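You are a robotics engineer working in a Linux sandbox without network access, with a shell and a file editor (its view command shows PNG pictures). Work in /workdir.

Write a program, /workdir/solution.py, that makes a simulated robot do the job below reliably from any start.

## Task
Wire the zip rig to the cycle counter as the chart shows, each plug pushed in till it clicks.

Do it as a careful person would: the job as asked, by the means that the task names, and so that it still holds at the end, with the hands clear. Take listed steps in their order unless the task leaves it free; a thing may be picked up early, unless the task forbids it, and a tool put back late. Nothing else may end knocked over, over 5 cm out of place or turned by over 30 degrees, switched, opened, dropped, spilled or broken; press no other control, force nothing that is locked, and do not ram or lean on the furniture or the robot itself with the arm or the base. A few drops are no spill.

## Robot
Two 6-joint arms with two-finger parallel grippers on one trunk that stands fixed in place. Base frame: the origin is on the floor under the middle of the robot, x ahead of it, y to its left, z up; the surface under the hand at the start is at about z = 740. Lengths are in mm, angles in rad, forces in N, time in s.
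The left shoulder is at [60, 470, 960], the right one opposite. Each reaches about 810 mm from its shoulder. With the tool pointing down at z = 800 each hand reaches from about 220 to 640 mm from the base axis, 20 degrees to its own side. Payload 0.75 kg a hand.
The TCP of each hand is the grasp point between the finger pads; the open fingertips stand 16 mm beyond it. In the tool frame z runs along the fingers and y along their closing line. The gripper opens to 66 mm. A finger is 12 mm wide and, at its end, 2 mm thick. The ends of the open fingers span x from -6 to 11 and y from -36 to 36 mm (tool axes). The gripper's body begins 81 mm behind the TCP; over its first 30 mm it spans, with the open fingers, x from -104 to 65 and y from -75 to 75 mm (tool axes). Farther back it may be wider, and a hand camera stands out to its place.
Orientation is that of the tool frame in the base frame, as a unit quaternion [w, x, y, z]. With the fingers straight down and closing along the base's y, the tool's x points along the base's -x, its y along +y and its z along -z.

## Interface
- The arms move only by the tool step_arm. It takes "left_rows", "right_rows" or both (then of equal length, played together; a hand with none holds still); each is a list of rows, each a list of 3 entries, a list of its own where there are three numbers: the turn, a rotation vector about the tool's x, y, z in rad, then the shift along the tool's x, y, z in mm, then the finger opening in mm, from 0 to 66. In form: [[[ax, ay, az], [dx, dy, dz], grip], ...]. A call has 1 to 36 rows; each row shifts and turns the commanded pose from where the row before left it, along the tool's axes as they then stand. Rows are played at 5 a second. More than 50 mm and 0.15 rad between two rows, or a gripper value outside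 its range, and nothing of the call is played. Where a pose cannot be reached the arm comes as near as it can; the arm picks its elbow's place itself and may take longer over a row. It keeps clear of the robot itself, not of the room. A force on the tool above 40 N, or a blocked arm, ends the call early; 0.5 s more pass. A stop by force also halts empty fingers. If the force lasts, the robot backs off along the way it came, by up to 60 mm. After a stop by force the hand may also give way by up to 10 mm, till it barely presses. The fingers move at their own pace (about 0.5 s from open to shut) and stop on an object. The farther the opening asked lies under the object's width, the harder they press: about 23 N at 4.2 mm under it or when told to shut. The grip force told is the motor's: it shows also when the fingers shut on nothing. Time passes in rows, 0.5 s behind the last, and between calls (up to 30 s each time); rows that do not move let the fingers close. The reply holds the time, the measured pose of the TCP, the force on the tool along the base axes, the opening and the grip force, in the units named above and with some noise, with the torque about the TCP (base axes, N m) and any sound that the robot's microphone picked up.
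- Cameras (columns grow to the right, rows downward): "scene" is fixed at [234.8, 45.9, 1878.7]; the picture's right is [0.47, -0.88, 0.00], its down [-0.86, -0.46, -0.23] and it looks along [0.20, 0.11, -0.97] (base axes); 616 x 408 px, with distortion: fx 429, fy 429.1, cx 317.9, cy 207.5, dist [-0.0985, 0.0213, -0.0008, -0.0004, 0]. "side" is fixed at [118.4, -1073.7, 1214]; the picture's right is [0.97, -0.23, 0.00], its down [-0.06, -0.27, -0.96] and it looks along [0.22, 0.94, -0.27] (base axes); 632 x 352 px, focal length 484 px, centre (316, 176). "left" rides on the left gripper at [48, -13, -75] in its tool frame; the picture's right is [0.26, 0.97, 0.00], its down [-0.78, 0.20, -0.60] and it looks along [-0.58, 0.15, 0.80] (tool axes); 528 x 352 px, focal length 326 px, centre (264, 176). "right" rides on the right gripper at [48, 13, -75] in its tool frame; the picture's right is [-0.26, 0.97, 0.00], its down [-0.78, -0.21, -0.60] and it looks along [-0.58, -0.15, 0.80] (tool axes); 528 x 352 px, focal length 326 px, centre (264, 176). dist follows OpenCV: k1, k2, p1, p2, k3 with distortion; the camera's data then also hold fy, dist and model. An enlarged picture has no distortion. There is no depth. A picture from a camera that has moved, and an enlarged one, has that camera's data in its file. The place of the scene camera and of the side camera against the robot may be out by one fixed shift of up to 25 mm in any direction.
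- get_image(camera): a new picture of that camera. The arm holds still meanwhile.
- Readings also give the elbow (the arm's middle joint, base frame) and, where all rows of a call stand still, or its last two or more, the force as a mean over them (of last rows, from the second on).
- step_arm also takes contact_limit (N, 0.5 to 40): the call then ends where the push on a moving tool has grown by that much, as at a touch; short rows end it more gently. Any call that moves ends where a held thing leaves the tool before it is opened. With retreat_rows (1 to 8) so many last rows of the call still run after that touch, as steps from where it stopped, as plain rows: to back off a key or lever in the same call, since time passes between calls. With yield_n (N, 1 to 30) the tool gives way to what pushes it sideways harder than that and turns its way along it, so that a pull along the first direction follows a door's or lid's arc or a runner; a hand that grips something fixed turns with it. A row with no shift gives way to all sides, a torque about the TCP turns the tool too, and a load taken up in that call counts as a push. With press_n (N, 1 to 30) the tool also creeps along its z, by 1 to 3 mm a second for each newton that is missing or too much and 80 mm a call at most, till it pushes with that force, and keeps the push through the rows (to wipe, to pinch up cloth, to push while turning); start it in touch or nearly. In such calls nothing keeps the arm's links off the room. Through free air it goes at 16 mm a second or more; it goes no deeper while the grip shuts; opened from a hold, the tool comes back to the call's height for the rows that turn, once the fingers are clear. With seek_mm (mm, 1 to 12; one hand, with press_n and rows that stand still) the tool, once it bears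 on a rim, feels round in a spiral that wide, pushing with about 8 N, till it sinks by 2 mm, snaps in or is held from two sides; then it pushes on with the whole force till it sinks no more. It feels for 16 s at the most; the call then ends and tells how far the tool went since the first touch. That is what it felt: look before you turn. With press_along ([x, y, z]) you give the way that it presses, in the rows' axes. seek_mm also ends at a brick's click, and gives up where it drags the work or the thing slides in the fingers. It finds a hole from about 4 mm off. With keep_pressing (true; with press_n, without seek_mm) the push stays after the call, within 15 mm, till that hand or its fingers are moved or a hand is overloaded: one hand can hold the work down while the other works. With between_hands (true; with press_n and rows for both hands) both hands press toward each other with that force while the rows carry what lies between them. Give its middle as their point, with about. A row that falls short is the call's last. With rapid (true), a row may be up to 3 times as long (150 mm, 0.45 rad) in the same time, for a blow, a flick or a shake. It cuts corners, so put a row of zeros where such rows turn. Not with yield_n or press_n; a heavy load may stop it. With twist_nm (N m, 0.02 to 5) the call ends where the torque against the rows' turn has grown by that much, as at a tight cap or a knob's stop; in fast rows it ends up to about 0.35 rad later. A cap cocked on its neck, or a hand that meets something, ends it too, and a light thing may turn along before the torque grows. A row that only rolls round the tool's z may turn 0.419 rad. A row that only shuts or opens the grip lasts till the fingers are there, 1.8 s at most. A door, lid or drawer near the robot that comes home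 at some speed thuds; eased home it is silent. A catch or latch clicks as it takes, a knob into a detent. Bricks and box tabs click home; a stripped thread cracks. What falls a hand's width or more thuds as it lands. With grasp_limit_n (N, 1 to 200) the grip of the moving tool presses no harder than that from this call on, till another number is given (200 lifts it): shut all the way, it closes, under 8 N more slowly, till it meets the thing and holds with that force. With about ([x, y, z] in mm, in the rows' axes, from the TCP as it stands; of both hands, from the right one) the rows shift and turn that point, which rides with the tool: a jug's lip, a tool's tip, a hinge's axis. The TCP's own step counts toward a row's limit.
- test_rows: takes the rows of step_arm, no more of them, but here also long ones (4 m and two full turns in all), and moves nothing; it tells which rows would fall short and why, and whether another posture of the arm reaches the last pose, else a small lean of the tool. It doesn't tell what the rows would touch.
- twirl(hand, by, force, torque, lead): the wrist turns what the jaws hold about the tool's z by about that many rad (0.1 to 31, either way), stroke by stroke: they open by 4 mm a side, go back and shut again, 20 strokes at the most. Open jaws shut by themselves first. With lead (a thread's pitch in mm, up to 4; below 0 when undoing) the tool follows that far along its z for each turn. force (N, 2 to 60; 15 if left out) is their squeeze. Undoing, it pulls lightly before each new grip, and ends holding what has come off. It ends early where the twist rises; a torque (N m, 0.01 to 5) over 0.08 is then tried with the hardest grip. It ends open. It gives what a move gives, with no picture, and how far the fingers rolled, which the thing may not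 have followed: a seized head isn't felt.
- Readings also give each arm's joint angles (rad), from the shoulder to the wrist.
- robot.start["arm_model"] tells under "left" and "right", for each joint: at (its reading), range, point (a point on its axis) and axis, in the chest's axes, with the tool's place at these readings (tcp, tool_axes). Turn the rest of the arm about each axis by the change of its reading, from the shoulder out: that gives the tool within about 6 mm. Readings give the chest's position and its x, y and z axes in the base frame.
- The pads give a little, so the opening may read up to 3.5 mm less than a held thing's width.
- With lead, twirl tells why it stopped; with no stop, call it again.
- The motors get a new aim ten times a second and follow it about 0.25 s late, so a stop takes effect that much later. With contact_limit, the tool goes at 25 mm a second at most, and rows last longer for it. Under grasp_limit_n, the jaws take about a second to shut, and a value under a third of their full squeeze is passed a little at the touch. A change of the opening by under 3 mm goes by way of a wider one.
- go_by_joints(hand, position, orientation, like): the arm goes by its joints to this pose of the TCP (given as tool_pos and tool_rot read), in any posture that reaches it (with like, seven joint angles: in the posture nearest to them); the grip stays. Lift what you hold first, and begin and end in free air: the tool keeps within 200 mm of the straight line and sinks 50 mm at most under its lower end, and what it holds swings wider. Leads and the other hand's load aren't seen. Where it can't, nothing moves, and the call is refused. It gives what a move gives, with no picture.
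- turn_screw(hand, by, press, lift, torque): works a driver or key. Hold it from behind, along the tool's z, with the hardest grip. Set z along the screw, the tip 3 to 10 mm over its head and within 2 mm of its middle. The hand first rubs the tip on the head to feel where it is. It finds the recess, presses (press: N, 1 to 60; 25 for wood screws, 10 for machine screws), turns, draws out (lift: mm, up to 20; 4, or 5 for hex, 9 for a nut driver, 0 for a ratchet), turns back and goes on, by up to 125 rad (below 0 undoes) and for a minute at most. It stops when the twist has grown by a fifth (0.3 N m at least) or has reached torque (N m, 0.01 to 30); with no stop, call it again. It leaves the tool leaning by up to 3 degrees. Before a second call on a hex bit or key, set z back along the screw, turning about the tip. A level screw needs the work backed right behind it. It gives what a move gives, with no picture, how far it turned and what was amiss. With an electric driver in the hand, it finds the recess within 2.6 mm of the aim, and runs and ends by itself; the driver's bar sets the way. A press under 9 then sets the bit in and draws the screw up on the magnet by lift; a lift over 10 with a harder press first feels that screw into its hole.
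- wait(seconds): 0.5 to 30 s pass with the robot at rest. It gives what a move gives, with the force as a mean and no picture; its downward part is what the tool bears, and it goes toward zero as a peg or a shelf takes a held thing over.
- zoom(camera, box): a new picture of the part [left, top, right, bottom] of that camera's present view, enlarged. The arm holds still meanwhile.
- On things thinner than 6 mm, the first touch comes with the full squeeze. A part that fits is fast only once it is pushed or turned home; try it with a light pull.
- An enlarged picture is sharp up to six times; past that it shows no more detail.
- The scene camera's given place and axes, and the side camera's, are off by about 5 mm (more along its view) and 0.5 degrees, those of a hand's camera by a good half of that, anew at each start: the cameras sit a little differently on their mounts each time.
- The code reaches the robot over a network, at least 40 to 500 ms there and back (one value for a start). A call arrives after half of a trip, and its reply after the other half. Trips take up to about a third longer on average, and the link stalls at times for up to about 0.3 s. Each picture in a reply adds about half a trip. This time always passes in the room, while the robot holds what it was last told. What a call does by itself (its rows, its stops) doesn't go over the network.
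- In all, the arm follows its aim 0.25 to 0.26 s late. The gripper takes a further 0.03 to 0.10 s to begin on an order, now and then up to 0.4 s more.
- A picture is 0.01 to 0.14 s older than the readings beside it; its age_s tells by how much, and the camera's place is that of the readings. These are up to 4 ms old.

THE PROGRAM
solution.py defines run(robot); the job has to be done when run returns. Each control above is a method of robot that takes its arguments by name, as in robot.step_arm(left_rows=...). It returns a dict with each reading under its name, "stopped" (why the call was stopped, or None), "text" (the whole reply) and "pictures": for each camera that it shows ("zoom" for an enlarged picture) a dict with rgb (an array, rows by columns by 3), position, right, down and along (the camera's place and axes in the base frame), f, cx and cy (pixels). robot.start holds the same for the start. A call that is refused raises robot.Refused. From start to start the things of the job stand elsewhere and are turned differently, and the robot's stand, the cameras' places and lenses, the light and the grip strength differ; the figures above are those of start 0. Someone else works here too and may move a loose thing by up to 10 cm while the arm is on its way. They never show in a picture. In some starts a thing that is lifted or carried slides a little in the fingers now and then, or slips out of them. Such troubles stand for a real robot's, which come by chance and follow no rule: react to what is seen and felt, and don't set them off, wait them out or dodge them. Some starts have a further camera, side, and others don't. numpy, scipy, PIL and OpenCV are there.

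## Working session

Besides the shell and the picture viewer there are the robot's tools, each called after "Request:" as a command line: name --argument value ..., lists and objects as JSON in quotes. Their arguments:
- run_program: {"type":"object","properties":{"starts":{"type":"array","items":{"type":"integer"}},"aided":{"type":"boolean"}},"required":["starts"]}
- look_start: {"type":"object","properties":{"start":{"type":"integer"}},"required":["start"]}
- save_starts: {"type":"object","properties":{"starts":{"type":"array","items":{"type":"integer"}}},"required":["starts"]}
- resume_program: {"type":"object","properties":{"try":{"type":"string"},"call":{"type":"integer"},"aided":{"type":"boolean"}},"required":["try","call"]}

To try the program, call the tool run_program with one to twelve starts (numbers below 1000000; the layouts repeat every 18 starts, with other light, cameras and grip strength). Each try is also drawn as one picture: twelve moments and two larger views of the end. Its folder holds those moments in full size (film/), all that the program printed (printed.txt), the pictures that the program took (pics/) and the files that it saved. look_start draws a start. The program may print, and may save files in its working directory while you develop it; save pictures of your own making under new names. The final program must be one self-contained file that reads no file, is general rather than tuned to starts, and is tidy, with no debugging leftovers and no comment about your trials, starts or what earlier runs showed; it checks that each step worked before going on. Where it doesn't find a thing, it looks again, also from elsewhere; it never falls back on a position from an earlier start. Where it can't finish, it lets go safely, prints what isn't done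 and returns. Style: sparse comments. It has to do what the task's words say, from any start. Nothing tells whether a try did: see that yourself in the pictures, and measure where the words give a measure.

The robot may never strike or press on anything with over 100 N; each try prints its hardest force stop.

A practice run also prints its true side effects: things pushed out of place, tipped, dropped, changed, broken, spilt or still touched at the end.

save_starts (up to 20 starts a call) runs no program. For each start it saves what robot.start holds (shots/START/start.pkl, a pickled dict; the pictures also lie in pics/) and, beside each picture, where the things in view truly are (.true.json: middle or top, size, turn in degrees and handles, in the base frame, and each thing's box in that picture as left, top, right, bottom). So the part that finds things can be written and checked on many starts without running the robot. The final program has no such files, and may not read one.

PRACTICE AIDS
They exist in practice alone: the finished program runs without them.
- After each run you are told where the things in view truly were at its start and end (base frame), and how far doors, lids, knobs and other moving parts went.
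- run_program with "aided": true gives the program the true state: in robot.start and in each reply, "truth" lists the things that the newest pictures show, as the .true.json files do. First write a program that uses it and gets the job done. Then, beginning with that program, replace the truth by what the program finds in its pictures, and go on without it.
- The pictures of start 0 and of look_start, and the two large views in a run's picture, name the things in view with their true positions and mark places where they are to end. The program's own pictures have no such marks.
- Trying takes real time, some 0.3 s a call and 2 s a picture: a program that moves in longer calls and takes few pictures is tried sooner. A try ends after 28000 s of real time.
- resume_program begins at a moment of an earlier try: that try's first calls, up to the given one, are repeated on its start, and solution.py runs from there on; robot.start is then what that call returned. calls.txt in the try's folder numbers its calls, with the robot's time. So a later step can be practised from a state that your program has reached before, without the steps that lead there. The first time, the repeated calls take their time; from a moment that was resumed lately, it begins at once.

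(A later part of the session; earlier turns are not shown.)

```bash
cd /workdir; ls; ls runs | tail -30; wc -l src/*
```

```text
__pycache__
dev
mk.sh
pics
runs
shots
solution.py
src
start0
w
025_start2
025_start3
025_start4
025_start5
025_start6
025_start7
025_start8
025_start9
026_start0
026_start10
026_start12
026_start17
026_start2
026_start7
027_start3
027_start7
028_start3
028_start7
029_start100
029_start102
029_start103
029_start107
029_start109
029_start111
029_start113
029_start116
029_start118
029_start122
029_start125
029_start132
   51 src/a_geom.py
  223 src/b_arm.py
  105 src/c_panel.py
  228 src/d_plug.py
   78 src/e_chart.py
  181 src/g_room.py
   85 src/h_push.py
  139 src/i_plan.py
  367 src/j_job.py
    4 src/k_run.py
   44 src/x_dbg.py
 1505 total
```

```bash
cd /workdir; cat src/a_geom.py src/b_arm.py src/c_panel.py
```

```text
"""Wire the zip rig to the cycle counter as the chart shows. Lengths in mm, base frame."""
import copy
import itertools
from contextlib import contextmanager
from dataclasses import dataclass, field

import cv2
import numpy as np
from scipy.ndimage import map_coordinates
from scipy.optimize import least_squares
from scipy.spatial.transform import Rotation

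TABLE = 740.0
SOCKET_Z = TABLE + 40
PITCH = 45.0
RING_RADIUS = 9.75
BODY_LENGTH, BODY_WIDTH, PIN_LENGTH, PIN_RADIUS = 30.0, 14.0, 30.0, 3.2
REST_Z = TABLE + BODY_WIDTH / 2
TIP = BODY_LENGTH / 2 + PIN_LENGTH
X, Y, Z = np.eye(3)


class Trouble(Exception):
    pass


def turn(vector):
    return cv2.Rodrigues(np.asarray(vector, float))[0]


def turn_vector(R):
    return Rotation.from_matrix(R).as_rotvec()


def unit(v):
    return v / np.linalg.norm(v, axis=-1, keepdims=True)


def angle_about(axis, a, b):
    return np.arctan2(axis @ np.cross(a, b), a @ b - (a @ axis) * (b @ axis))


def heading(degrees):
    return turn(Z * np.radians(degrees))


def attitude(yaw, tilt=0.0, roll=0.0):
    """Tool axes for a level plug that points along yaw, with the wrist tilted back over its cable."""
    return heading(yaw) @ turn(X * np.radians(roll)) @ turn(-Y * np.radians(tilt)) @ np.diag([-1.0, 1, -1])


class Arm:
    """One arm in true coordinates: joint offsets, sag and friction are taken out here."""

    JOINTS = [0, 1, 3, 4, 5, 6]
    STIFFNESS = np.array([65, 400, 340, 16, 56, 16]) * 1e3

    def __init__(self, robot, name):
        self.robot, self.name = robot, name
        self.side = 1 if name == "left" else -1
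        model, chest = robot.start["arm_model"][name], np.round(robot.start["chest position"])
        self.zero = np.array(model["at"])[self.JOINTS]
        self.limits = np.array(model["range"])[self.JOINTS]
        self.axes = unit(np.array(model["axis"])[self.JOINTS])
        self.points = np.array(model["point"])[self.JOINTS] + chest
        self.tcp = np.array(model["tcp"]) + chest
        self.tool = Rotation.from_matrix(np.array(model["tool_axes"]).T).as_matrix()
        self.errors = np.zeros(12)  # joint offsets, the camera's shift, the camera's turn
        self.read(robot.start)
        self.first_view = View(self, robot.start["pictures"][name])
        self.eye, self.eye_axes = self.first_view.eye, self.first_view.eye_axes
        self.command, self.opening, self.in_step = self.q.copy(), 66.0, False
        self.trim, self.sense, self.clicks = np.zeros(6), np.zeros(6), 0

    def fk(self, q):
        R, t, axes, points = np.eye(3), np.zeros(3), [], []
        for axis, point, angle in zip(self.axes, self.points, q - self.zero):
            axes.append(R @ axis)
            points.append(t + R @ point)
            R = R @ turn(axis * angle)
            t = points[-1] - R @ point
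        p, axes = t + R @ self.tcp, np.array(axes)
        return p, R @ self.tool, np.vstack([np.cross(axes, p - points).T, axes.T])

    def ik(self, p, R):
        """Joint readings that put the tool truly at this pose; out of reach, the elbow is straight."""
        a, (shoulder, elbow, wrist) = self.axes, self.points[[1, 2, 4]]
        spin = R @ self.tool.T
        aim = p - spin @ (self.tcp - wrist) - shoulder
        d = np.zeros(6)
        d[0] = angle_about(a[0], wrist - shoulder, aim)
        upper, fore = elbow - shoulder, wrist - elbow
        cosine = (aim @ aim - upper @ upper - fore @ fore) / 2 / np.linalg.norm(upper) / np.linalg.norm(fore)
        d[2] = np.arccos(np.clip(cosine, -1, 1)) - angle_about(a[2], upper, fore)
        d[1] = angle_about(a[1], upper + turn(a[2] * d[2]) @ fore, turn(-a[0] * d[0]) @ aim)
        rest = (turn(a[0] * d[0]) @ turn(a[1] * d[1]) @ turn(a[2] * d[2])).T @ spin
        d[4] = np.arccos(np.clip(-a[3] @ rest @ -a[5], -1, 1)) - angle_about(a[4], a[3], a[5])
        d[3] = angle_about(a[3], turn(a[4] * d[4]) @ a[5], rest @ a[5])
        d[5] = angle_about(a[5], a[4], (turn(a[3] * d[3]) @ turn(a[4] * d[4])).T @ rest @ a[4])
        return (self.zero + d - self.errors[:6] + np.pi) % (2 * np.pi) - np.pi

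    def at_ease(self, q, spare=1.0):
        """Away from the joints' ends, the straight elbow and the straight wrist."""
        margin = spare * np.array([0.1, 0.06, 0.55, 0.1, 0.08, 0.08])
        return q[4] > 0.25 * spare and all(q > self.limits[:, 0] + margin) and all(q < self.limits[:, 1] - margin)

    def reaches(self, p, R):
        return self.at_ease(self.ik(p, R))

    def pose(self, q=None):
        return self.fk((self.q if q is None else q) + self.errors[:6])[:2]

    def read(self, reply):
        """The joint readings are coarse, so the finer tool pose is merged in."""
        q = np.array(reply[self.name + "_joint angles"])[self.JOINTS]
        p, R, J = self.fk(q)
        seen = Rotation.from_quat(np.roll(reply[self.name + "_tool_rot"], -1)).as_matrix()
        miss = np.r_[reply[self.name + "_tool_pos"] - p, turn_vector(seen @ R.T)]
        weight = np.repeat([12.0, 1200.0], 3)
        system = np.vstack([J * weight[:, None], np.eye(6) * 1200])
        self.q = q + np.linalg.lstsq(system, np.r_[miss * weight, np.zeros(6)], rcond=None)[0]
        self.width = reply[self.name + "_width"]
        self.force = np.array(reply[self.name + "_ft_force"])

    def sag(self, q, sense=0):
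        """How far the command must lead the joints, for gravity and for friction in this sense."""
        p, R, _ = self.fk(q)
        radius = np.hypot(*(p - 200 * R[:, 2] - self.points[1])[:2])
        play = np.array([4, 3 + 0.019 * radius, 6.5, 2, 1.5, 3.5])
        return (np.array([0, -0.047 * radius, -9, 0, 0, 0]) + play * sense) * 1e-3

    def lag(self, q):
        return self.sag(q, self.sense) + self.trim

    def give(self, q, point, force):
        """How far the joints bend under this force at this point."""
        p, _, J = self.fk(q + self.errors[:6])
        return J.T @ np.r_[force, np.cross(point - p, force)] / self.STIFFNESS

    def line(self, start, goal, step):
        """Joint waypoints: the tool goes straight and turns the way the joints would."""
        (a, Ra), (b, Rb) = self.pose(start), self.pose(goal)
        n = max(np.linalg.norm(b - a) / step, abs(goal - start).max() / 0.09,
                np.linalg.norm(turn_vector(Ra.T @ Rb)) / 0.09)
        shares = np.linspace(0, 1, int(n) + 2)[1:-1]
        if n > 2:
            shares = np.r_[shares, (shares[-1] + 2) / 3]
        turns = [self.pose(start + s * (goal - start))[1] for s in shares]
        return [self.ik(a + s * (b - a), R) for s, R in zip(shares, turns)] + [goal]

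    def rows(self, commands):
        rows, last = [], self.command
        for command in commands:
            parts = 1
            while True:
                poses = [self.fk(q)[:2] for q in np.linspace(last, command, parts + 1)]
                steps = [(turn_vector(Ra.T @ Rb), Ra.T @ (b - a)) for (a, Ra), (b, Rb) in zip(poses, poses[1:])]
                if all(np.linalg.norm(w) < 0.14 and np.linalg.norm(d) < 48 for w, d in steps):
                    break
                parts += 1
            rows += [[w.tolist(), d.tolist(), self.opening] for w, d in steps]
            last = command
        return rows

    def play(self, commands):
        rows, self.command = self.rows(commands), commands[-1]
        for i in range(0, len(rows), 36):
            reply = self.robot.step_arm(**{self.name + "_rows": rows[i:i + 36]})
            self.read(reply)
            self.clicks += "snap" in reply["text"] or "click" in reply["text"]
            if reply["stopped"] or "out of reach" in reply["text"]:
                self.command = self.q + (0 if reply["stopped"] else self.lag(self.q))
                self.in_step = False
                raise Trouble(reply["stopped"] or f"the {self.name} hand fell short of its aim")

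    def synchronise(self):
        """Rows are relative; in free air, this makes the commanded pose known again."""
        self.trim[:] = 0
        self.command = self.q + self.lag(self.q)
        p, R, _ = self.fk(self.command)
        quaternion = np.roll(Rotation.from_matrix(R).as_quat(), 1)
        self.read(self.robot.go_by_joints(hand=self.name, position=p.tolist(), orientation=quaternion.tolist(),
                                          like=np.insert(self.q, 2, 0).tolist()))
        self.in_step = True

    def allows(self, path):
        """Whether the robot would follow this path without meeting itself."""
        rows, (p, R, _) = [], self.fk(self.command)
        for q in path[::-1][::1 + len(path) // 36][::-1]:
            a, Ra, _ = self.fk(q + self.lag(q))
            rows.append([turn_vector(R.T @ Ra).tolist(), (R.T @ (a - p)).tolist(), self.opening])
            p, R = a, Ra
        try:
            return "fall short" not in self.robot.test_rows(**{self.name + "_rows": rows})["text"]
        except self.robot.Refused:
            return False

    def follow(self, path, learn=True):
        commands, last = [], self.q
        for q in path:
            self.sense = np.where(abs(q - last) > 1.2e-3, np.sign(q - last), self.sense)
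            commands.append(q + self.lag(q))
            last = q
        self.play(commands)
        if learn:
            self.trim = np.clip(self.trim + 0.8 * np.clip(last - self.q, -0.012, 0.012), -0.04, 0.04)

    def move(self, p, R, step=35, within=None, tries=4):
        goal = self.ik(np.asarray(p, float), R)
        for _ in range(tries if within else 1):
            self.follow(self.line(self.q, goal, step))
            if within and np.linalg.norm(self.pose()[0] - p) < within:
                break

    def grip(self, opening):
        if opening != self.opening:
            self.opening = float(opening)
            self.play([self.command] * 3)

    def view(self):
        return View(self, self.robot.get_image(camera=self.name)["pictures"][self.name])

    def close_view(self, points):
        """An enlarged picture round these points."""
        whole = copy.copy(self.first_view)
        whole.q = self.q
        whole.locate(self.errors)
        pixels, size = whole.project(points), np.array(whole.rgb.shape[1::-1])
        half = size * np.clip(((np.ptp(pixels, axis=0) + 50) / size).max(), 0.3, 1) / 2
        middle = np.clip((pixels.min(axis=0) + pixels.max(axis=0)) / 2, half, size - half)
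        box = [int(v) for v in np.r_[middle - half, middle + half]]
        return View(self, self.robot.zoom(camera=self.name, box=box)["pictures"]["zoom"])

    def viewpoint(self, target, distance, yaw, pitch, roll=0, aside=(-0.3, -0.11)):
        """The tool pose from which a row along y at the target shows level, and aside from the fingers."""
        sight = heading(yaw) @ turn(Y * np.radians(pitch)) @ X
        up = unit(np.cross(sight, Y))
        camera = np.column_stack([np.cross(up, sight), up, sight]) @ turn(Z * np.radians(roll))
        R = camera @ turn([aside[0], aside[1] * self.side, 0]) @ self.eye_axes.T
        return target - distance * sight - R @ self.eye, R


class View:
    """A picture of a hand camera."""

    def __init__(self, arm, picture):
        self.arm, self.q, self.rgb = arm, arm.q.copy(), picture["rgb"]
        self.f, self.centre = picture["f"], np.array([picture["cx"], picture["cy"]]) - 0.5
        p, R, _ = arm.fk(self.q)
        self.eye = R.T @ (picture["position"] - p)
        self.eye_axes = R.T @ np.column_stack([picture[k] for k in ("right", "down", "along")])
        self.locate(arm.errors)

    def locate(self, errors):
        self.tcp, self.tool, _ = self.arm.fk(self.q + errors[:6])
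        self.position = self.tcp + self.tool @ (self.eye + errors[6:9])
        self.axes = self.tool @ turn(errors[9:]) @ self.eye_axes

    def project(self, points):
        v = (np.asarray(points) - self.position) @ self.axes
        return self.f * v[..., :2] / np.maximum(v[..., 2:], 1) + self.centre

    def ray(self, pixels):
        v = (np.asarray(pixels) - self.centre) / self.f
        return np.concatenate([v, np.ones_like(v[..., :1])], -1) @ self.axes.T

    def on_level(self, pixels, z):
        ray = self.ray(pixels)
        return self.position + ray * (z - self.position[2]) / np.minimum(ray[..., 2:], -1e-3)

    def scale(self, point):
        return self.f / ((point - self.position) @ self.axes[:, 2])


def find_rings(view):
    """Pale rings with a dark hole, as rows of column, row and diameter."""
    grey = cv2.GaussianBlur(cv2.resize(view.rgb[..., 0], None, fx=2, fy=2, interpolation=cv2.INTER_CUBIC), (0, 0), 1)
    hits = []
    for level in (28, 35, 45, 58, 72, 90, 110, 130, 155):
        contours, tree = cv2.findContours(np.uint8(grey > level), cv2.RETR_CCOMP, cv2.CHAIN_APPROX_NONE)
        for hole, links in zip(contours, tree[0] if contours else ()):
            rim = contours[links[3]]
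            if links[3] < 0 or len(hole) < 8 or not 25 < len(rim) < 900:
                continue
            (centre, size, angle), (middle, bore, _) = cv2.fitEllipse(rim), cv2.fitEllipse(hole)
            local = (rim[:, 0] - centre) @ heading(angle)[:2, :2] / size * 2
            if (np.std(np.linalg.norm(local, axis=1)) < 0.04 and 0.25 ** 2 < np.prod(bore) / np.prod(size) < 0.52 ** 2
                    and np.hypot(*np.subtract(centre, middle)) < 0.08 * max(size)):
                hits.append([centre[0] / 2 - 0.25, centre[1] / 2 - 0.25, max(size) / 2])
    hits, rings = np.reshape(hits, (-1, 3)), []
    while len(hits):
        same = np.linalg.norm(hits[:, :2] - hits[0, :2], axis=1) < 3
        rings.append(np.median(hits[same], axis=0))
        hits = hits[~same]
    return np.reshape(rings, (-1, 3))


def find_socket_rows(view):
    """Each full row of five sockets in the view: its pixels from left to right, and roughly its middle."""
    rings = find_rings(view)
    places = view.position + view.ray(rings[:, :2]) * view.f * 2 * RING_RADIUS / rings[:, 2:]
    for a, b in itertools.permutations(range(len(rings)), 2):
        span = places[a] - places[b]
        if abs(span[1] - 4 * PITCH) > 45 or np.linalg.norm(span) > 6 * PITCH:
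            continue
        expected = view.project(np.linspace(places[a], places[b], 5))
        gaps = np.linalg.norm(expected[:, None] - rings[:, :2], axis=2) / rings[:, 2]
        if gaps.min(axis=1).max() < 0.45:
            row = gaps.argmin(axis=1)
            yield rings[row, :2], places[row].mean(axis=0)


@dataclass(eq=False)
class Panel:
    """The front of a box. Its yaw points into the box."""

    x: float
    y: float
    yaw: float = 0.0

    @property
    def middle(self):
        return np.array([self.x, self.y, SOCKET_Z])

    @property
    def axes(self):
        return heading(self.yaw)

    @property
    def sockets(self):
        return self.middle + np.outer(PITCH * np.arange(2, -3, -1), self.axes[:, 1])

    def depth(self, points):
        """How deep points lie in the box, or in what stands on it; negative outside."""
        x, y, z = np.moveaxis((points - self.middle) @ self.axes, -1, 0)
        return np.max([np.min([x - back, 122 - abs(y), top - z], axis=0) for back, top in ((0, 42), (22, 72))], axis=0)


class Survey:
    """Fits the panels' places and both arms' errors to every sighting of the sockets."""

    SPREAD = np.repeat([0.05, 2.5, 0.005], [6, 3, 3])

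    def __init__(self, arms):
        self.arms, self.panels, self.sightings = arms, [], []

    def add(self, view):
        rows = list(find_socket_rows(view))
        for pixels, middle in rows:
            known = [p for p in self.panels if abs(p.y - middle[1]) < 130]
            if not known:
                known = [Panel(*middle[:2])]
                self.panels += known
            self.sightings.append((view, known[0], pixels))
        if rows:
            self.fit()
        return bool(rows)

    def misses(self, values):
        for arm, errors in zip(self.arms, values[:24].reshape(2, 12)):
            arm.errors = errors * self.SPREAD
        for panel, place in zip(self.panels, values[24:].reshape(-1, 3)):
            panel.x, panel.y, panel.yaw = place
        misses = [values[:24], values[26::3] / 10]
        for view, panel, pixels in self.sightings:
            view.locate(view.arm.errors)
            misses.append((view.project(panel.sockets) - pixels).ravel() / 0.4)
        return np.concatenate(misses)

    def fit(self):
        start = np.r_[np.ravel([arm.errors / self.SPREAD for arm in self.arms]),
                      np.ravel([(p.x, p.y, p.yaw) for p in self.panels])]
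        rough = least_squares(self.misses, start, x_scale="jac", max_nfev=8)
        self.misses(least_squares(self.misses, rough.x, x_scale="jac", loss="soft_l1", f_scale=2, max_nfev=8).x)

    def count(self, arm, panel=None):
        return sum(view.arm is arm and panel in (None, seen) for view, seen, _ in self.sightings)
```

```bash
cd /workdir; cat src/d_plug.py src/e_chart.py src/g_room.py
```

```text
HUES = {"red": (1, 10), "orange": (24, 10), "yellow": (50, 13), "green": (140, 30), "white": None}


def ramp(value, low, high):
    return np.clip((value - low) / (high - low), 0, 1)


def likeness(view, colour):
    """For each pixel, from 0 to 1, how well it passes for the lead of this colour."""
    rgb = cv2.GaussianBlur(np.float32(view.rgb), (0, 0), 0.7)
    hue, saturation, value = cv2.split(cv2.cvtColor(rgb, cv2.COLOR_RGB2HSV))
    if HUES[colour] is None:
        bluish = abs(hue - 210) < 50
        return ramp(saturation, 0.3 + 0.1 * bluish, 0.18 + 0.08 * bluish) * ramp(rgb.min(axis=2), 50, 85)
    middle, width = HUES[colour]
    off = abs((hue - middle + 180) % 360 - 180)
    return ramp(off, 1.25 * width, 0.9 * width) * ramp(saturation, 0.2, 0.42) * ramp(value, 25, 50)


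def other_leads(masks, colour):
    others = np.max([mask for other, mask in masks.items() if other != colour], axis=0)
    return cv2.morphologyEx(others * (masks[colour] < others), cv2.MORPH_OPEN, np.ones((3, 3)))


def bare_table(view):
    hue, saturation, value = cv2.split(cv2.cvtColor(np.float32(view.rgb), cv2.COLOR_RGB2HSV))
    return np.float32((abs(hue - 206) < 18) & (saturation > 0.3) & (value > 70))


def hoops(*sections):
    angles = np.linspace(0, 2 * np.pi, 48, endpoint=False)
    return np.array([[x, r * np.cos(a), r * np.sin(a)] for x, r in sections for a in angles])


def rounded_box(half, radius):
    ways = unit(np.array(list(itertools.product((0.0, 1.0), repeat=3))[1:]))
    return np.array([(np.array(half) - radius + radius * way) * signs
                     for way in ways for signs in itertools.product((-1, 1), repeat=3)])


BODY = rounded_box([14.85, 6.85, 6.85], 2.65)
BOOT = hoops((-14.85, 4.4), (-24.75, 3.0))
PIN = hoops((15, PIN_RADIUS), (TIP, PIN_RADIUS))
CORD = hoops((-25, 2.0), (-33, 3.5))
RING = hoops((0, RING_RADIUS))


def sample(image, pixels):
    return cv2.remap(image, np.float32(pixels), None, cv2.INTER_LINEAR, borderMode=cv2.BORDER_REPLICATE)


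def in_picture(view, pixels, margin=2):
    return np.all((pixels > margin) & (pixels < np.array(view.rgb.shape[1::-1]) - 1 - margin), axis=-1)


def silhouette(view, centre, axes, solids, covers):
    """Points about a millimetre apart on the outline of some convex solids, and their outward normals."""
    hulls = []
    for solid in solids + covers:
        pixels = view.project(centre + solid @ axes.T)
        order = cv2.convexHull(np.float32(pixels), returnPoints=False)[:, 0]
        order = np.r_[order, order[0]]
        sides = np.diff(pixels[order], axis=0)
        hulls.append((solid[order], pixels[order], unit(sides[:, ::-1] * [1, -1]), np.linalg.norm(sides, axis=1)))
    scale, points, normals = view.scale(centre), [], []
    for hull in hulls[:len(solids)]:
        corners, _, outward, lengths = hull
        run = np.r_[0, np.cumsum(lengths)]
        marks = np.arange(0, run[-1], scale)
        on = np.column_stack([np.interp(marks, run, corners[:, k]) for k in range(3)])
        pixels = view.project(centre + on @ axes.T)
        free = in_picture(view, pixels)
        for other in hulls:
            if other is not hull:
                free &= ((pixels[:, None] - other[1][:-1]) * other[2]).sum(axis=2).max(axis=1) > 0.5 * scale
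        points.append(on[free])
        normals.append(outward[np.searchsorted(run, marks[free], side="right") - 1])
    return np.concatenate(points), np.concatenate(normals)


def find_edges(view, mask, pixels, normals, reach, gap, depth):
    """Along each normal, the sharpest step out of the mask, and how clear it is."""
    steps = np.arange(-reach, reach + 0.1, 0.25)
    line = pixels[:, None] + steps[:, None] * normals[:, None]
    rgb, out = np.float32(view.rgb), normals[:, None]
    slope = np.linalg.norm(sample(rgb, line + 0.7 * out) - sample(rgb, line - 0.7 * out), axis=2)
    within = np.max([sample(mask, line - k * gap * out) for k in range(1, depth + 1)], axis=0)
    clear = within * (1 - sample(mask, line + gap * out))
    best = (slope * clear * np.exp(-0.7 * (steps / reach) ** 2)).argmax(axis=1)
    each = np.arange(len(pixels))
    contrast = slope / (np.linalg.norm(sample(rgb, line), axis=2) + 20)
    return line[each, best], (clear * ramp(contrast, 0.04, 0.14))[each, best]


def fit_outline(view, mask, centre, axes, spread, solids, covers, reaches):
    """Moves a model till its outline lies on the mask's edges. Also gives the share that does."""
    def placed(change):
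        return centre + axes @ change[:3], axes @ turn(change[3:])

    def misses(change):
        p, R = placed(change)
        return ((view.project(p + points @ R.T) - edges) * normals).sum(axis=1)

    change, scale = np.zeros(6), view.scale(centre)
    noise = max(0.5, 0.12 * scale)
    for reach in reaches:
        p, R = placed(change)
        points, normals = silhouette(view, p, R, solids, covers)
        if len(points) < 20:
            return centre, axes, 0.0
        edges, clear = find_edges(view, mask, view.project(p + points @ R.T), normals,
                                  max(2, reach * scale), max(1.5, 0.4 * scale), int(np.clip(1.6 * scale, 1, 6)))
        for _ in range(4):
            miss = misses(change)
            slopes = np.column_stack([(misses(change + 1e-4 * way) - miss) / 1e-4 for way in np.eye(6)])
            weight = clear / (1 + (miss / max(noise, 0.3 * reach * scale)) ** 2) / noise ** 2 / 4
            change -= np.linalg.solve(slopes.T * weight @ slopes + np.diag(1 / spread ** 2),
                                      slopes.T * weight @ miss + change / spread ** 2)
    fit_outline.last = edges, clear, misses(change)  # DBG
    return *placed(change), np.mean((clear > 0.4) & (abs(misses(change)) < 2.5 * noise))


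@dataclass(eq=False)
class Plug:
    """The middle of a plug's body, and its axes with x along the pin."""

    colour: str
    centre: np.ndarray
    axes: np.ndarray
    score: float = 0.0

    @property
    def yaw(self):
        return np.degrees(np.arctan2(self.axes[1, 0], self.axes[0, 0]))


LOG = []  # DBG
LYING = np.array([8, 8, 1, 0.05, 0.05, 0.3])  # how freely a fit may shift and turn the plug
HELD = np.array([5, 1, 5, 0.03, 0.2, 0.03])


def fit_plug(view, mask, guess, spread, reaches):
    return Plug(guess.colour, *fit_outline(view, mask, guess.centre, guess.axes, spread,
                                           [BODY, BOOT], [PIN, CORD], reaches))


def seen_share(view, mask, plug, points):
    pixels = view.project(plug.centre + np.atleast_3d(points) @ plug.axes.T)
    return sample(mask, pixels) * in_picture(view, pixels)


def cord_behind(view, mask, plug):
    """From -1 to 1: how much more of the lead is seen behind the plug than ahead of it."""
    fan = np.array([[r * heading(a)[:, 0] for a in np.linspace(-1, 1, 21) * 0.55 * r] for r in range(20, 75, 5)])
    return seen_share(view, mask, plug, -fan).max(axis=1).mean() - seen_share(view, mask, plug, fan).max(axis=1).mean()


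def patch(xs, ys):
    return np.array([[[x, y, 0.0] for x in xs] for y in ys])


def on_open_table(view, panels, point):
    low = view.position + np.linspace(0.6, 1, 20)[:, None] * (point - view.position)
    return 150 < point[0] < 680 and abs(point[1]) < 720 and not any(p.depth(low).max() > 0 for p in panels)


def find_plugs(view, colour, panels, least):
    """The plugs of this colour that lie on the table: places where the lead is thick, tried both ways round."""
    mask, bare, lit, plugs = likeness(view, colour), bare_table(view), np.float32(view.rgb.max(axis=2) > 55), []
    bridged = cv2.morphologyEx(mask, cv2.MORPH_CLOSE, cv2.getStructuringElement(cv2.MORPH_ELLIPSE, (9, 9)))
    mask = np.maximum(mask, bridged * (1 - bare))
    thickness = cv2.distanceTransform(np.uint8(mask > 0.5), cv2.DIST_L2, 5)
    pixels = np.dstack(np.meshgrid(np.arange(mask.shape[1]), np.arange(mask.shape[0])))
    places = view.on_level(pixels, REST_Z)
    distance = (places - view.position) @ view.axes[:, 2]
    thickness *= distance / view.f * (distance < 600)
    for _ in range(12):
        peak = np.unravel_index(thickness.argmax(), mask.shape)
        if thickness[peak] < 4.5:
            break
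        near = np.linalg.norm(places - places[peak], axis=2) < max(30, 2.5 * thickness[peak])
        core = places[near & (thickness > 0.65 * thickness[peak])]
        wide, thickness[near] = thickness[peak] > 14, 0
        if wide or len(core) < 6 or not on_open_table(view, panels, core.mean(axis=0)):
            continue
        long = np.linalg.eigh(np.cov(core[:, :2].T))[1][:, 1]
        fits = [fit_plug(view, mask, Plug(colour, core.mean(axis=0), heading(yaw)), LYING, (6, 4, 2.5, 1.5, 1))
                for yaw in np.degrees(np.arctan2(long[1], long[0])) + np.array([0, 180])]
        best = max(fits, key=lambda plug: plug.score + 0.5 * cord_behind(view, mask, plug))
        filled = seen_share(view, mask, best, patch(range(-22, 12, 2), (-2, 0, 2))).mean()
        flanked = seen_share(view, bare, best, patch(range(-24, 30, 2), (-17, -13, 13, 17))).mean()
        in_box = max(panel.depth(best.centre + TIP * best.axes[:, 0]) for panel in panels) > 8
        best.score *= seen_share(view, lit, best, patch(range(-60, 61, 4), (0,))).mean()
        LOG.append((best, filled, flanked, cord_behind(view, mask, best)))  # DBG
        if best.score > least and filled > 0.7 and flanked > 0.4 and cord_behind(view, mask, best) > least - 0.5 and not in_box:
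            plugs.append(best)
    return plugs


def fit_held(view, guess):
    """A plug between the fingers, which may have slid or tipped from the guess."""
    mask, fits = likeness(view, guess.colour), []
    for shift, pitch in itertools.product(((0, 0, 0), (7, 0, 0), (-7, 0, 0), (0, 0, -6)), (0, 0.3, -0.3)):
        start = Plug(guess.colour, guess.centre + guess.axes @ shift, guess.axes @ turn(Y * pitch))
        fit = fit_plug(view, mask, start, HELD, (5, 3, 2, 1, 0.6, 0.6))
        left_out = seen_share(view, mask, fit, patch((17, 18, 19), (-5, -4, 4, 5)) + 6 * Z).mean()
        fit.score -= 0.4 * left_out + (np.linalg.norm(fit.centre - guess.centre) / 35) ** 2
        fits.append(fit)
    return max(fits, key=lambda fit: fit.score)


def pin_covered(view, plug):
    """How much of a coloured lead shows across the pin. The pin's own reflections end at its sides."""
    leads = np.max([likeness(view, colour) for colour in HUES if HUES[colour]], axis=0)
    left, middle, right = seen_share(view, leads, plug, patch(range(26, 48), (5.5, 0, -5.5)) + 2 * Z).mean(axis=1)
    return min(middle, max(left, right))


def ring_offset(view, mouth, axes, plug):
    """How far, along its panel, a socket's pale ring lies from where it is expected; none if it isn't clear."""
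    red = np.float32(view.rgb[..., 0])
    dark, pale = np.percentile(sample(red, view.project(mouth + patch(range(-13, 14), range(-13, 14))[..., ::-1] @ axes.T)), [25, 85])
    covers = [(plug.centre + solid @ plug.axes.T - mouth) @ axes for solid in (PIN, BODY)]
    seen, _, score = fit_outline(view, ramp((red - dark) / (pale - dark + 1), 0.35, 0.65), mouth, axes,
                                 np.array([0.05, 3, 3, 1e-3, 1e-3, 1e-3]), [RING], covers, (3, 2, 1, 0.6))
    return (seen - mouth) * (score > 0.2)


def face_on(view, origin, axes, across, low, high):
    """The picture of a plane as if seen squarely and upright, with two pixels to the millimetre."""
    ys, zs = np.meshgrid(np.arange(across, -across, -0.5), np.arange(high, low, -0.5))
    pixels = view.project(origin + np.dstack([0 * ys, ys, zs]) @ axes.T)
    return sample(np.float32(view.rgb), pixels) * in_picture(view, pixels)[..., None]


def lettering(picture):
    """Pale writing on a dark ground, brought to one size, as a vector for comparing."""
    grey = picture.min(axis=2)
    dark, pale = np.percentile(grey, [25, 97])
    ink = np.float32(ramp((grey - dark) / (pale - dark + 1), 0.3, 0.8)) + 1e-6
    m = cv2.moments(ink)
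    xs, ys = (m[mean] / m["m00"] + np.sqrt(m[spread] / m["m00"]) * np.linspace(-2, 2, n)
              for mean, spread, n in (("m10", "mu20", 80), ("m01", "mu02", 20)))
    word = cv2.GaussianBlur(sample(ink, np.dstack(np.meshgrid(xs, ys))), (0, 0), 1)
    word -= word.mean(axis=1, keepdims=True)
    return word.ravel() / (np.linalg.norm(word) + 1e-6)


def socket_labels(survey):
    """What is written over each socket, as seen in all its sightings."""
    return unit(np.array([np.mean([lettering(face_on(view, mouth, panel.axes, PITCH / 2, 12, 36))
                                   for view, seen, _ in survey.sightings if seen is panel], axis=0)
                          for panel in survey.panels for mouth in panel.sockets]))


TAGS = [(x, 20 + 69 * row, width, 54) for x, width in ((20, 97), (520, 210)) for row in range(5)]


def find_table(sheet):
    """The part of the sheet with the chart's ten dark tags, drawn so that they lie at TAGS; or None."""
    form = np.ones((370, 750), np.float32)
    for x, y, w, h in TAGS:
        form[y + 6:y + h - 6, 255:400] = 0.5
        form[y:y + h, x:x + w] = 0
    value = sheet.max(axis=2)
    value /= cv2.blur(cv2.dilate(value, np.ones((75, 75))), (75, 75)) + 20
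    value = cv2.morphologyEx(value, cv2.MORPH_OPEN, np.ones((3, 35)))  # wipes the lettering
    finds = []
    for scale in 1.03 ** np.arange(-7, 6):
        scores = cv2.matchTemplate(value, cv2.resize(form, None, fx=scale, fy=scale), cv2.TM_CCOEFF_NORMED)
        _, score, _, (x, y) = cv2.minMaxLoc(scores)
        finds.append((score, [[scale, 0, x], [0, scale, y], [0, 0, 1]]))
    try:
        score, warp = cv2.findTransformECC(form, value, np.float32(max(finds)[1]), cv2.MOTION_HOMOGRAPHY,
                                           (cv2.TERM_CRITERIA_COUNT, 30, 0), None, 9)
    except cv2.error:
        return None
    find_table.last = max(finds), score  # DBG
    return cv2.warpPerspective(sheet, warp, form.shape[::-1], flags=cv2.WARP_INVERSE_MAP | cv2.INTER_LINEAR)


def line_colour(table, row):
    """The colour of the line that joins a row's two tags, judged against the paper beside it."""
    (x, y, w, h), end = TAGS[row], TAGS[row + 5][0]
    ink, paper = (np.median(table[y + drop, x + w:end], axis=0) for drop in (h // 2, h + 4))
    hue, saturation, _ = cv2.cvtColor(np.float32([[ink / (paper + 1)]]), cv2.COLOR_RGB2HSV)[0, 0]
    if saturation < 0.25:
        return "white"
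    return min((c for c in HUES if HUES[c]), key=lambda c: abs((hue - HUES[c][0] + 180) % 360 - 180))


def read_chart(view, panels, labels):
    """The colour of the lead for each socket, from matching the chart's tags to the sockets' labels; or None."""
    foot = (panels[0].middle + panels[1].middle) / 2 + 130 * panels[0].axes[:, 0]
    table = find_table(face_on(view, foot, panels[0].axes @ turn(0.14 * Y), 330, 0, 380))
    if table is None:
        return None
    colours = [line_colour(table, row) for row in range(5)]
    match = labels @ np.transpose([lettering(table[y + 5:y + h - 5, x + 7:x + w - 7]) for x, y, w, h in TAGS])
    best = match.argmax(axis=1)
    second, first = np.sort(match, axis=1)[:, -2:].T
    read_chart.last = table, colours, match  # DBG
    sound = len(set(colours)) == 5 and len(set(best)) == 10 and len(set(best[:5] // 5)) == 1
    return [colours[tag % 5] for tag in best] if sound and first.min() > 0.6 and (first - second).min() > 0.1 else None


@dataclass(eq=False)
class Socket:
    panel: Panel
    index: int
    side: int
    colour: str
    seated: bool = False
    doubtful: bool = False
    roll: float = 0.0
    push: "Push" = None
    tries: int = 0
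    failures: list = field(default_factory=list)

    @property
    def mouth(self):
        return self.panel.sockets[self.index]

    @property
    def axis(self):
        return self.panel.axes[:, 0]

    def plug_at(self, depth, roll=0.0):
        """A plug in line with the socket, its pin so deep in it."""
        return Plug(self.colour, self.mouth + (depth - TIP) * self.axis, self.panel.axes @ turn(X * np.radians(roll)))

    def depth(self, plug):
        return (plug.centre - self.mouth) @ self.axis + TIP

    def winding(self, plug):
        """How far a plug must turn to point into the socket without looping its lead, which trails inward."""
        return self.side * ((self.side * plug.yaw + 135) % 360 - 135)

    def find_plug(self, view):
        """The plug that sticks in the socket, or None."""
        mask, spread = likeness(view, self.colour), np.array([6, 1.5, 1.5, 0.3, 0.05, 0.05])
        fits = [fit_plug(view, mask, self.plug_at(depth, self.roll), spread, (5, 3, 2, 1, 0.6)) for depth in (30, 22, 14)]
        note("   in socket", self.colour, ["%.2f/%.1f" % (f.score, self.depth(f)) for f in fits])  # DBG
        fits = [fit for fit in fits if fit.score > 0.55 and self.depth(fit) > 10 and fit.axes[:, 0] @ self.axis > 0.99
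                and np.linalg.norm(np.cross(fit.centre - self.mouth, self.axis)) < 4.5]
        return max(fits, key=lambda fit: fit.score, default=None)


@dataclass(frozen=True)
class Part:
    """A place along a plug to take it by: how thick it is there, and how wide the fingers open for it."""

    at: float
    width: float
    opening: float

    @property
    def flanks(self):
        """The table beside it that the closing fingers sweep."""
        ys = np.arange(max(self.width / 2, 5.5), self.opening / 2 + 3)
        return patch(self.at + np.arange(-9, 10, 2), np.r_[ys, -ys])


BY_BODY, BY_BOOT, BY_PIN = Part(0, BODY_WIDTH, 23), Part(-29, 6, 12.5), Part(32, 2 * PIN_RADIUS, 12.5)


def block(*spans):
    return list(itertools.product(*(np.linspace(low, high, 2 + int((high - low) / 35)) for low, high in spans)))


HAND = np.array(block((-28, 28), (-75, 75), (-110, -75)) + block((35, 66), (-25, 25), (-105, -68))
                + block((-104, -55), (-35, 35), (-135, -85)) + block((-35, 35), (-35, 35), (-230, -110)))
STAND_FRONT, STAND_TOP = 178.0, 839.0


def fingers(opening):
    return np.array([[x, sign * (opening / 2 + y), 16 - 58 * t] for t in np.linspace(0, 1, 7) for sign in (-1, 1)
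                     for x in (-6 - 24 * t, 8 + 22 * t) for y in (0, 2 + 26 * t)])


def gap_to_stand(arm, p, R, opening):
    """How far the hand, where the robot reckons it to be, stays off the robot's own stand."""
    q = arm.ik(p, R)
    p, R, _ = arm.fk(q + arm.sag(q))
    x, _, z = (p + np.r_[HAND, fingers(opening)] @ R.T).T
    return np.maximum(x - STAND_FRONT, 2 * (z - STAND_TOP)).min()


def tool_pose(plug, hold):
    """Where the tool is when the plug, held like this, lies there. A hold is a plug in the tool's frame."""
    R = plug.axes @ hold.axes.T
    return plug.centre - R @ hold.centre, R


def hold_for(colour, tilt=30, lean=0, part=BY_BODY, yaw=0):
    """The hold that a plug on the table gets from fingers whose tips just clear the table."""
    R = attitude(yaw, tilt, lean)
    along = (BODY_WIDTH / 2 - 1 + (fingers(part.width) @ R[2]).min() - R[2, 0]) / R[2, 2]
    return Plug(colour, np.array([1, 0, along]) - part.at * R[0], R.T)


def squared(hold):
    """The pads turn a plug till its sides lie flat on them."""
    along = unit(hold.axes[:, 0] * [1, 0, 1])
    return Plug(hold.colour, hold.centre, np.column_stack([along, Y, np.cross(along, Y)]))


def in_room(hold, p, R):
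    return Plug(hold.colour, p + R @ hold.centre, R @ hold.axes, hold.score)


def in_tool(plug, p, R):
    return Plug(plug.colour, R.T @ (plug.centre - p), R.T @ plug.axes, plug.score)


def levelled(plug):
    return Plug(plug.colour, np.r_[plug.centre[:2], np.clip(plug.centre[2], REST_Z, REST_Z + 8)], heading(plug.yaw))


class Room:
    """What is known of the table: the boxes, their sockets, the loose plugs and the bare places."""

    CELLS = np.dstack([*np.mgrid[190:650:2, -700:700:2], np.full((230, 700), TABLE + 3)])

    def __init__(self, panels):
        self.panels, self.sockets, self.loose = panels, [], []
        self.clutter = np.ones(self.CELLS.shape[:2])
        self.others = {colour: np.zeros_like(self.clutter) for colour in HUES}

    def clearance(self, p, R, opening, hold=None):
        """The least gap between the hand, with what it holds, and anything that stands on the table."""
        body = p + HAND @ R.T
        points = [body, p + fingers(opening) @ R.T]
        if hold:
            points.append(p + (hold.centre + np.outer([-20, 0, 15, 30, TIP], hold.axes[:, 0])) @ R.T)
        points = np.concatenate(points)
        gaps = [body[:, 2].min() - TABLE - 12] + [-panel.depth(points).max() for panel in self.panels]
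        gaps += [panel.x + 105 - points[:, 0].max() for panel in self.panels]
        for socket in self.sockets:
            if socket.seated:
                gaps.append((abs(points - socket.mouth + 30 * socket.axis) - [30, 7, 7]).max(axis=1).min())
        return min(gaps)

    def open_sockets(self, colour=None):
        return [s for s in self.sockets if not s.seated and colour in (None, s.colour)]

    def plugs(self, colour):
        return [plug for plug in self.loose if plug.colour == colour]

    def forget(self, plug):
        self.loose = [p for p in self.loose if p.colour != plug.colour or np.linalg.norm(p.centre - plug.centre) > 30]

    def note(self, view, least):
        lit, masks = np.float32(view.rgb.max(axis=2) > 55), {colour: likeness(view, colour) for colour in HUES}
        middle = patch(range(-12, 13, 3), (-3, 0, 3))
        for colour in {socket.colour for socket in self.open_sockets()}:
            for plug in self.plugs(colour):
                if (seen_share(view, lit, plug, middle).min() > 0.5
                        and seen_share(view, masks[colour], plug, middle).mean() < 0.25):
                    self.forget(plug)
            for plug in find_plugs(view, colour, self.panels, least):
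                if all(plug.score > p.score - 0.15 for p in self.plugs(colour) if np.linalg.norm(p.centre - plug.centre) < 8):
                    self.forget(plug)
                    self.loose.append(plug)
        pixels = view.project(self.CELLS)
        shown = in_picture(view, pixels) & (sample(cv2.erode(lit, np.ones((5, 5))), pixels) > 0.9)
        self.clutter[shown] = 1 - sample(bare_table(view), pixels)[shown]
        for colour, layer in self.others.items():
            layer[shown] = sample(other_leads(masks, colour), pixels)[shown]

    def share(self, layer, plug, points):
        """How much of a layer of the map lies at these points round a plug."""
        cells = (plug.centre + points @ plug.axes.T - self.CELLS[0, 0]).reshape(-1, 3)[:, :2] / 2
        return map_coordinates(layer, cells.T, order=1).mean()

    def crowding(self, plug, part):
        """How much of other leads lies where the fingers would land on it or take it along."""
        flanks = plug.centre + part.flanks @ plug.axes.T
        plug_beside = any((abs((flanks - other.centre) @ other.axes) < [18, 10, 20]).all(axis=2).any()
                          for other in self.loose if other.colour != plug.colour)
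        return max(0, self.share(self.others[plug.colour], plug, part.flanks) - 0.03) + 0.08 * plug_beside

    def overlaid(self, plug):
        """Whether another lead lies across the plug's front half, so that it would be lifted along."""
        return all(self.share(self.others[plug.colour], plug, patch(range(10, 52, 2), (y,))) > 0.06 for y in (-11, 11))
```

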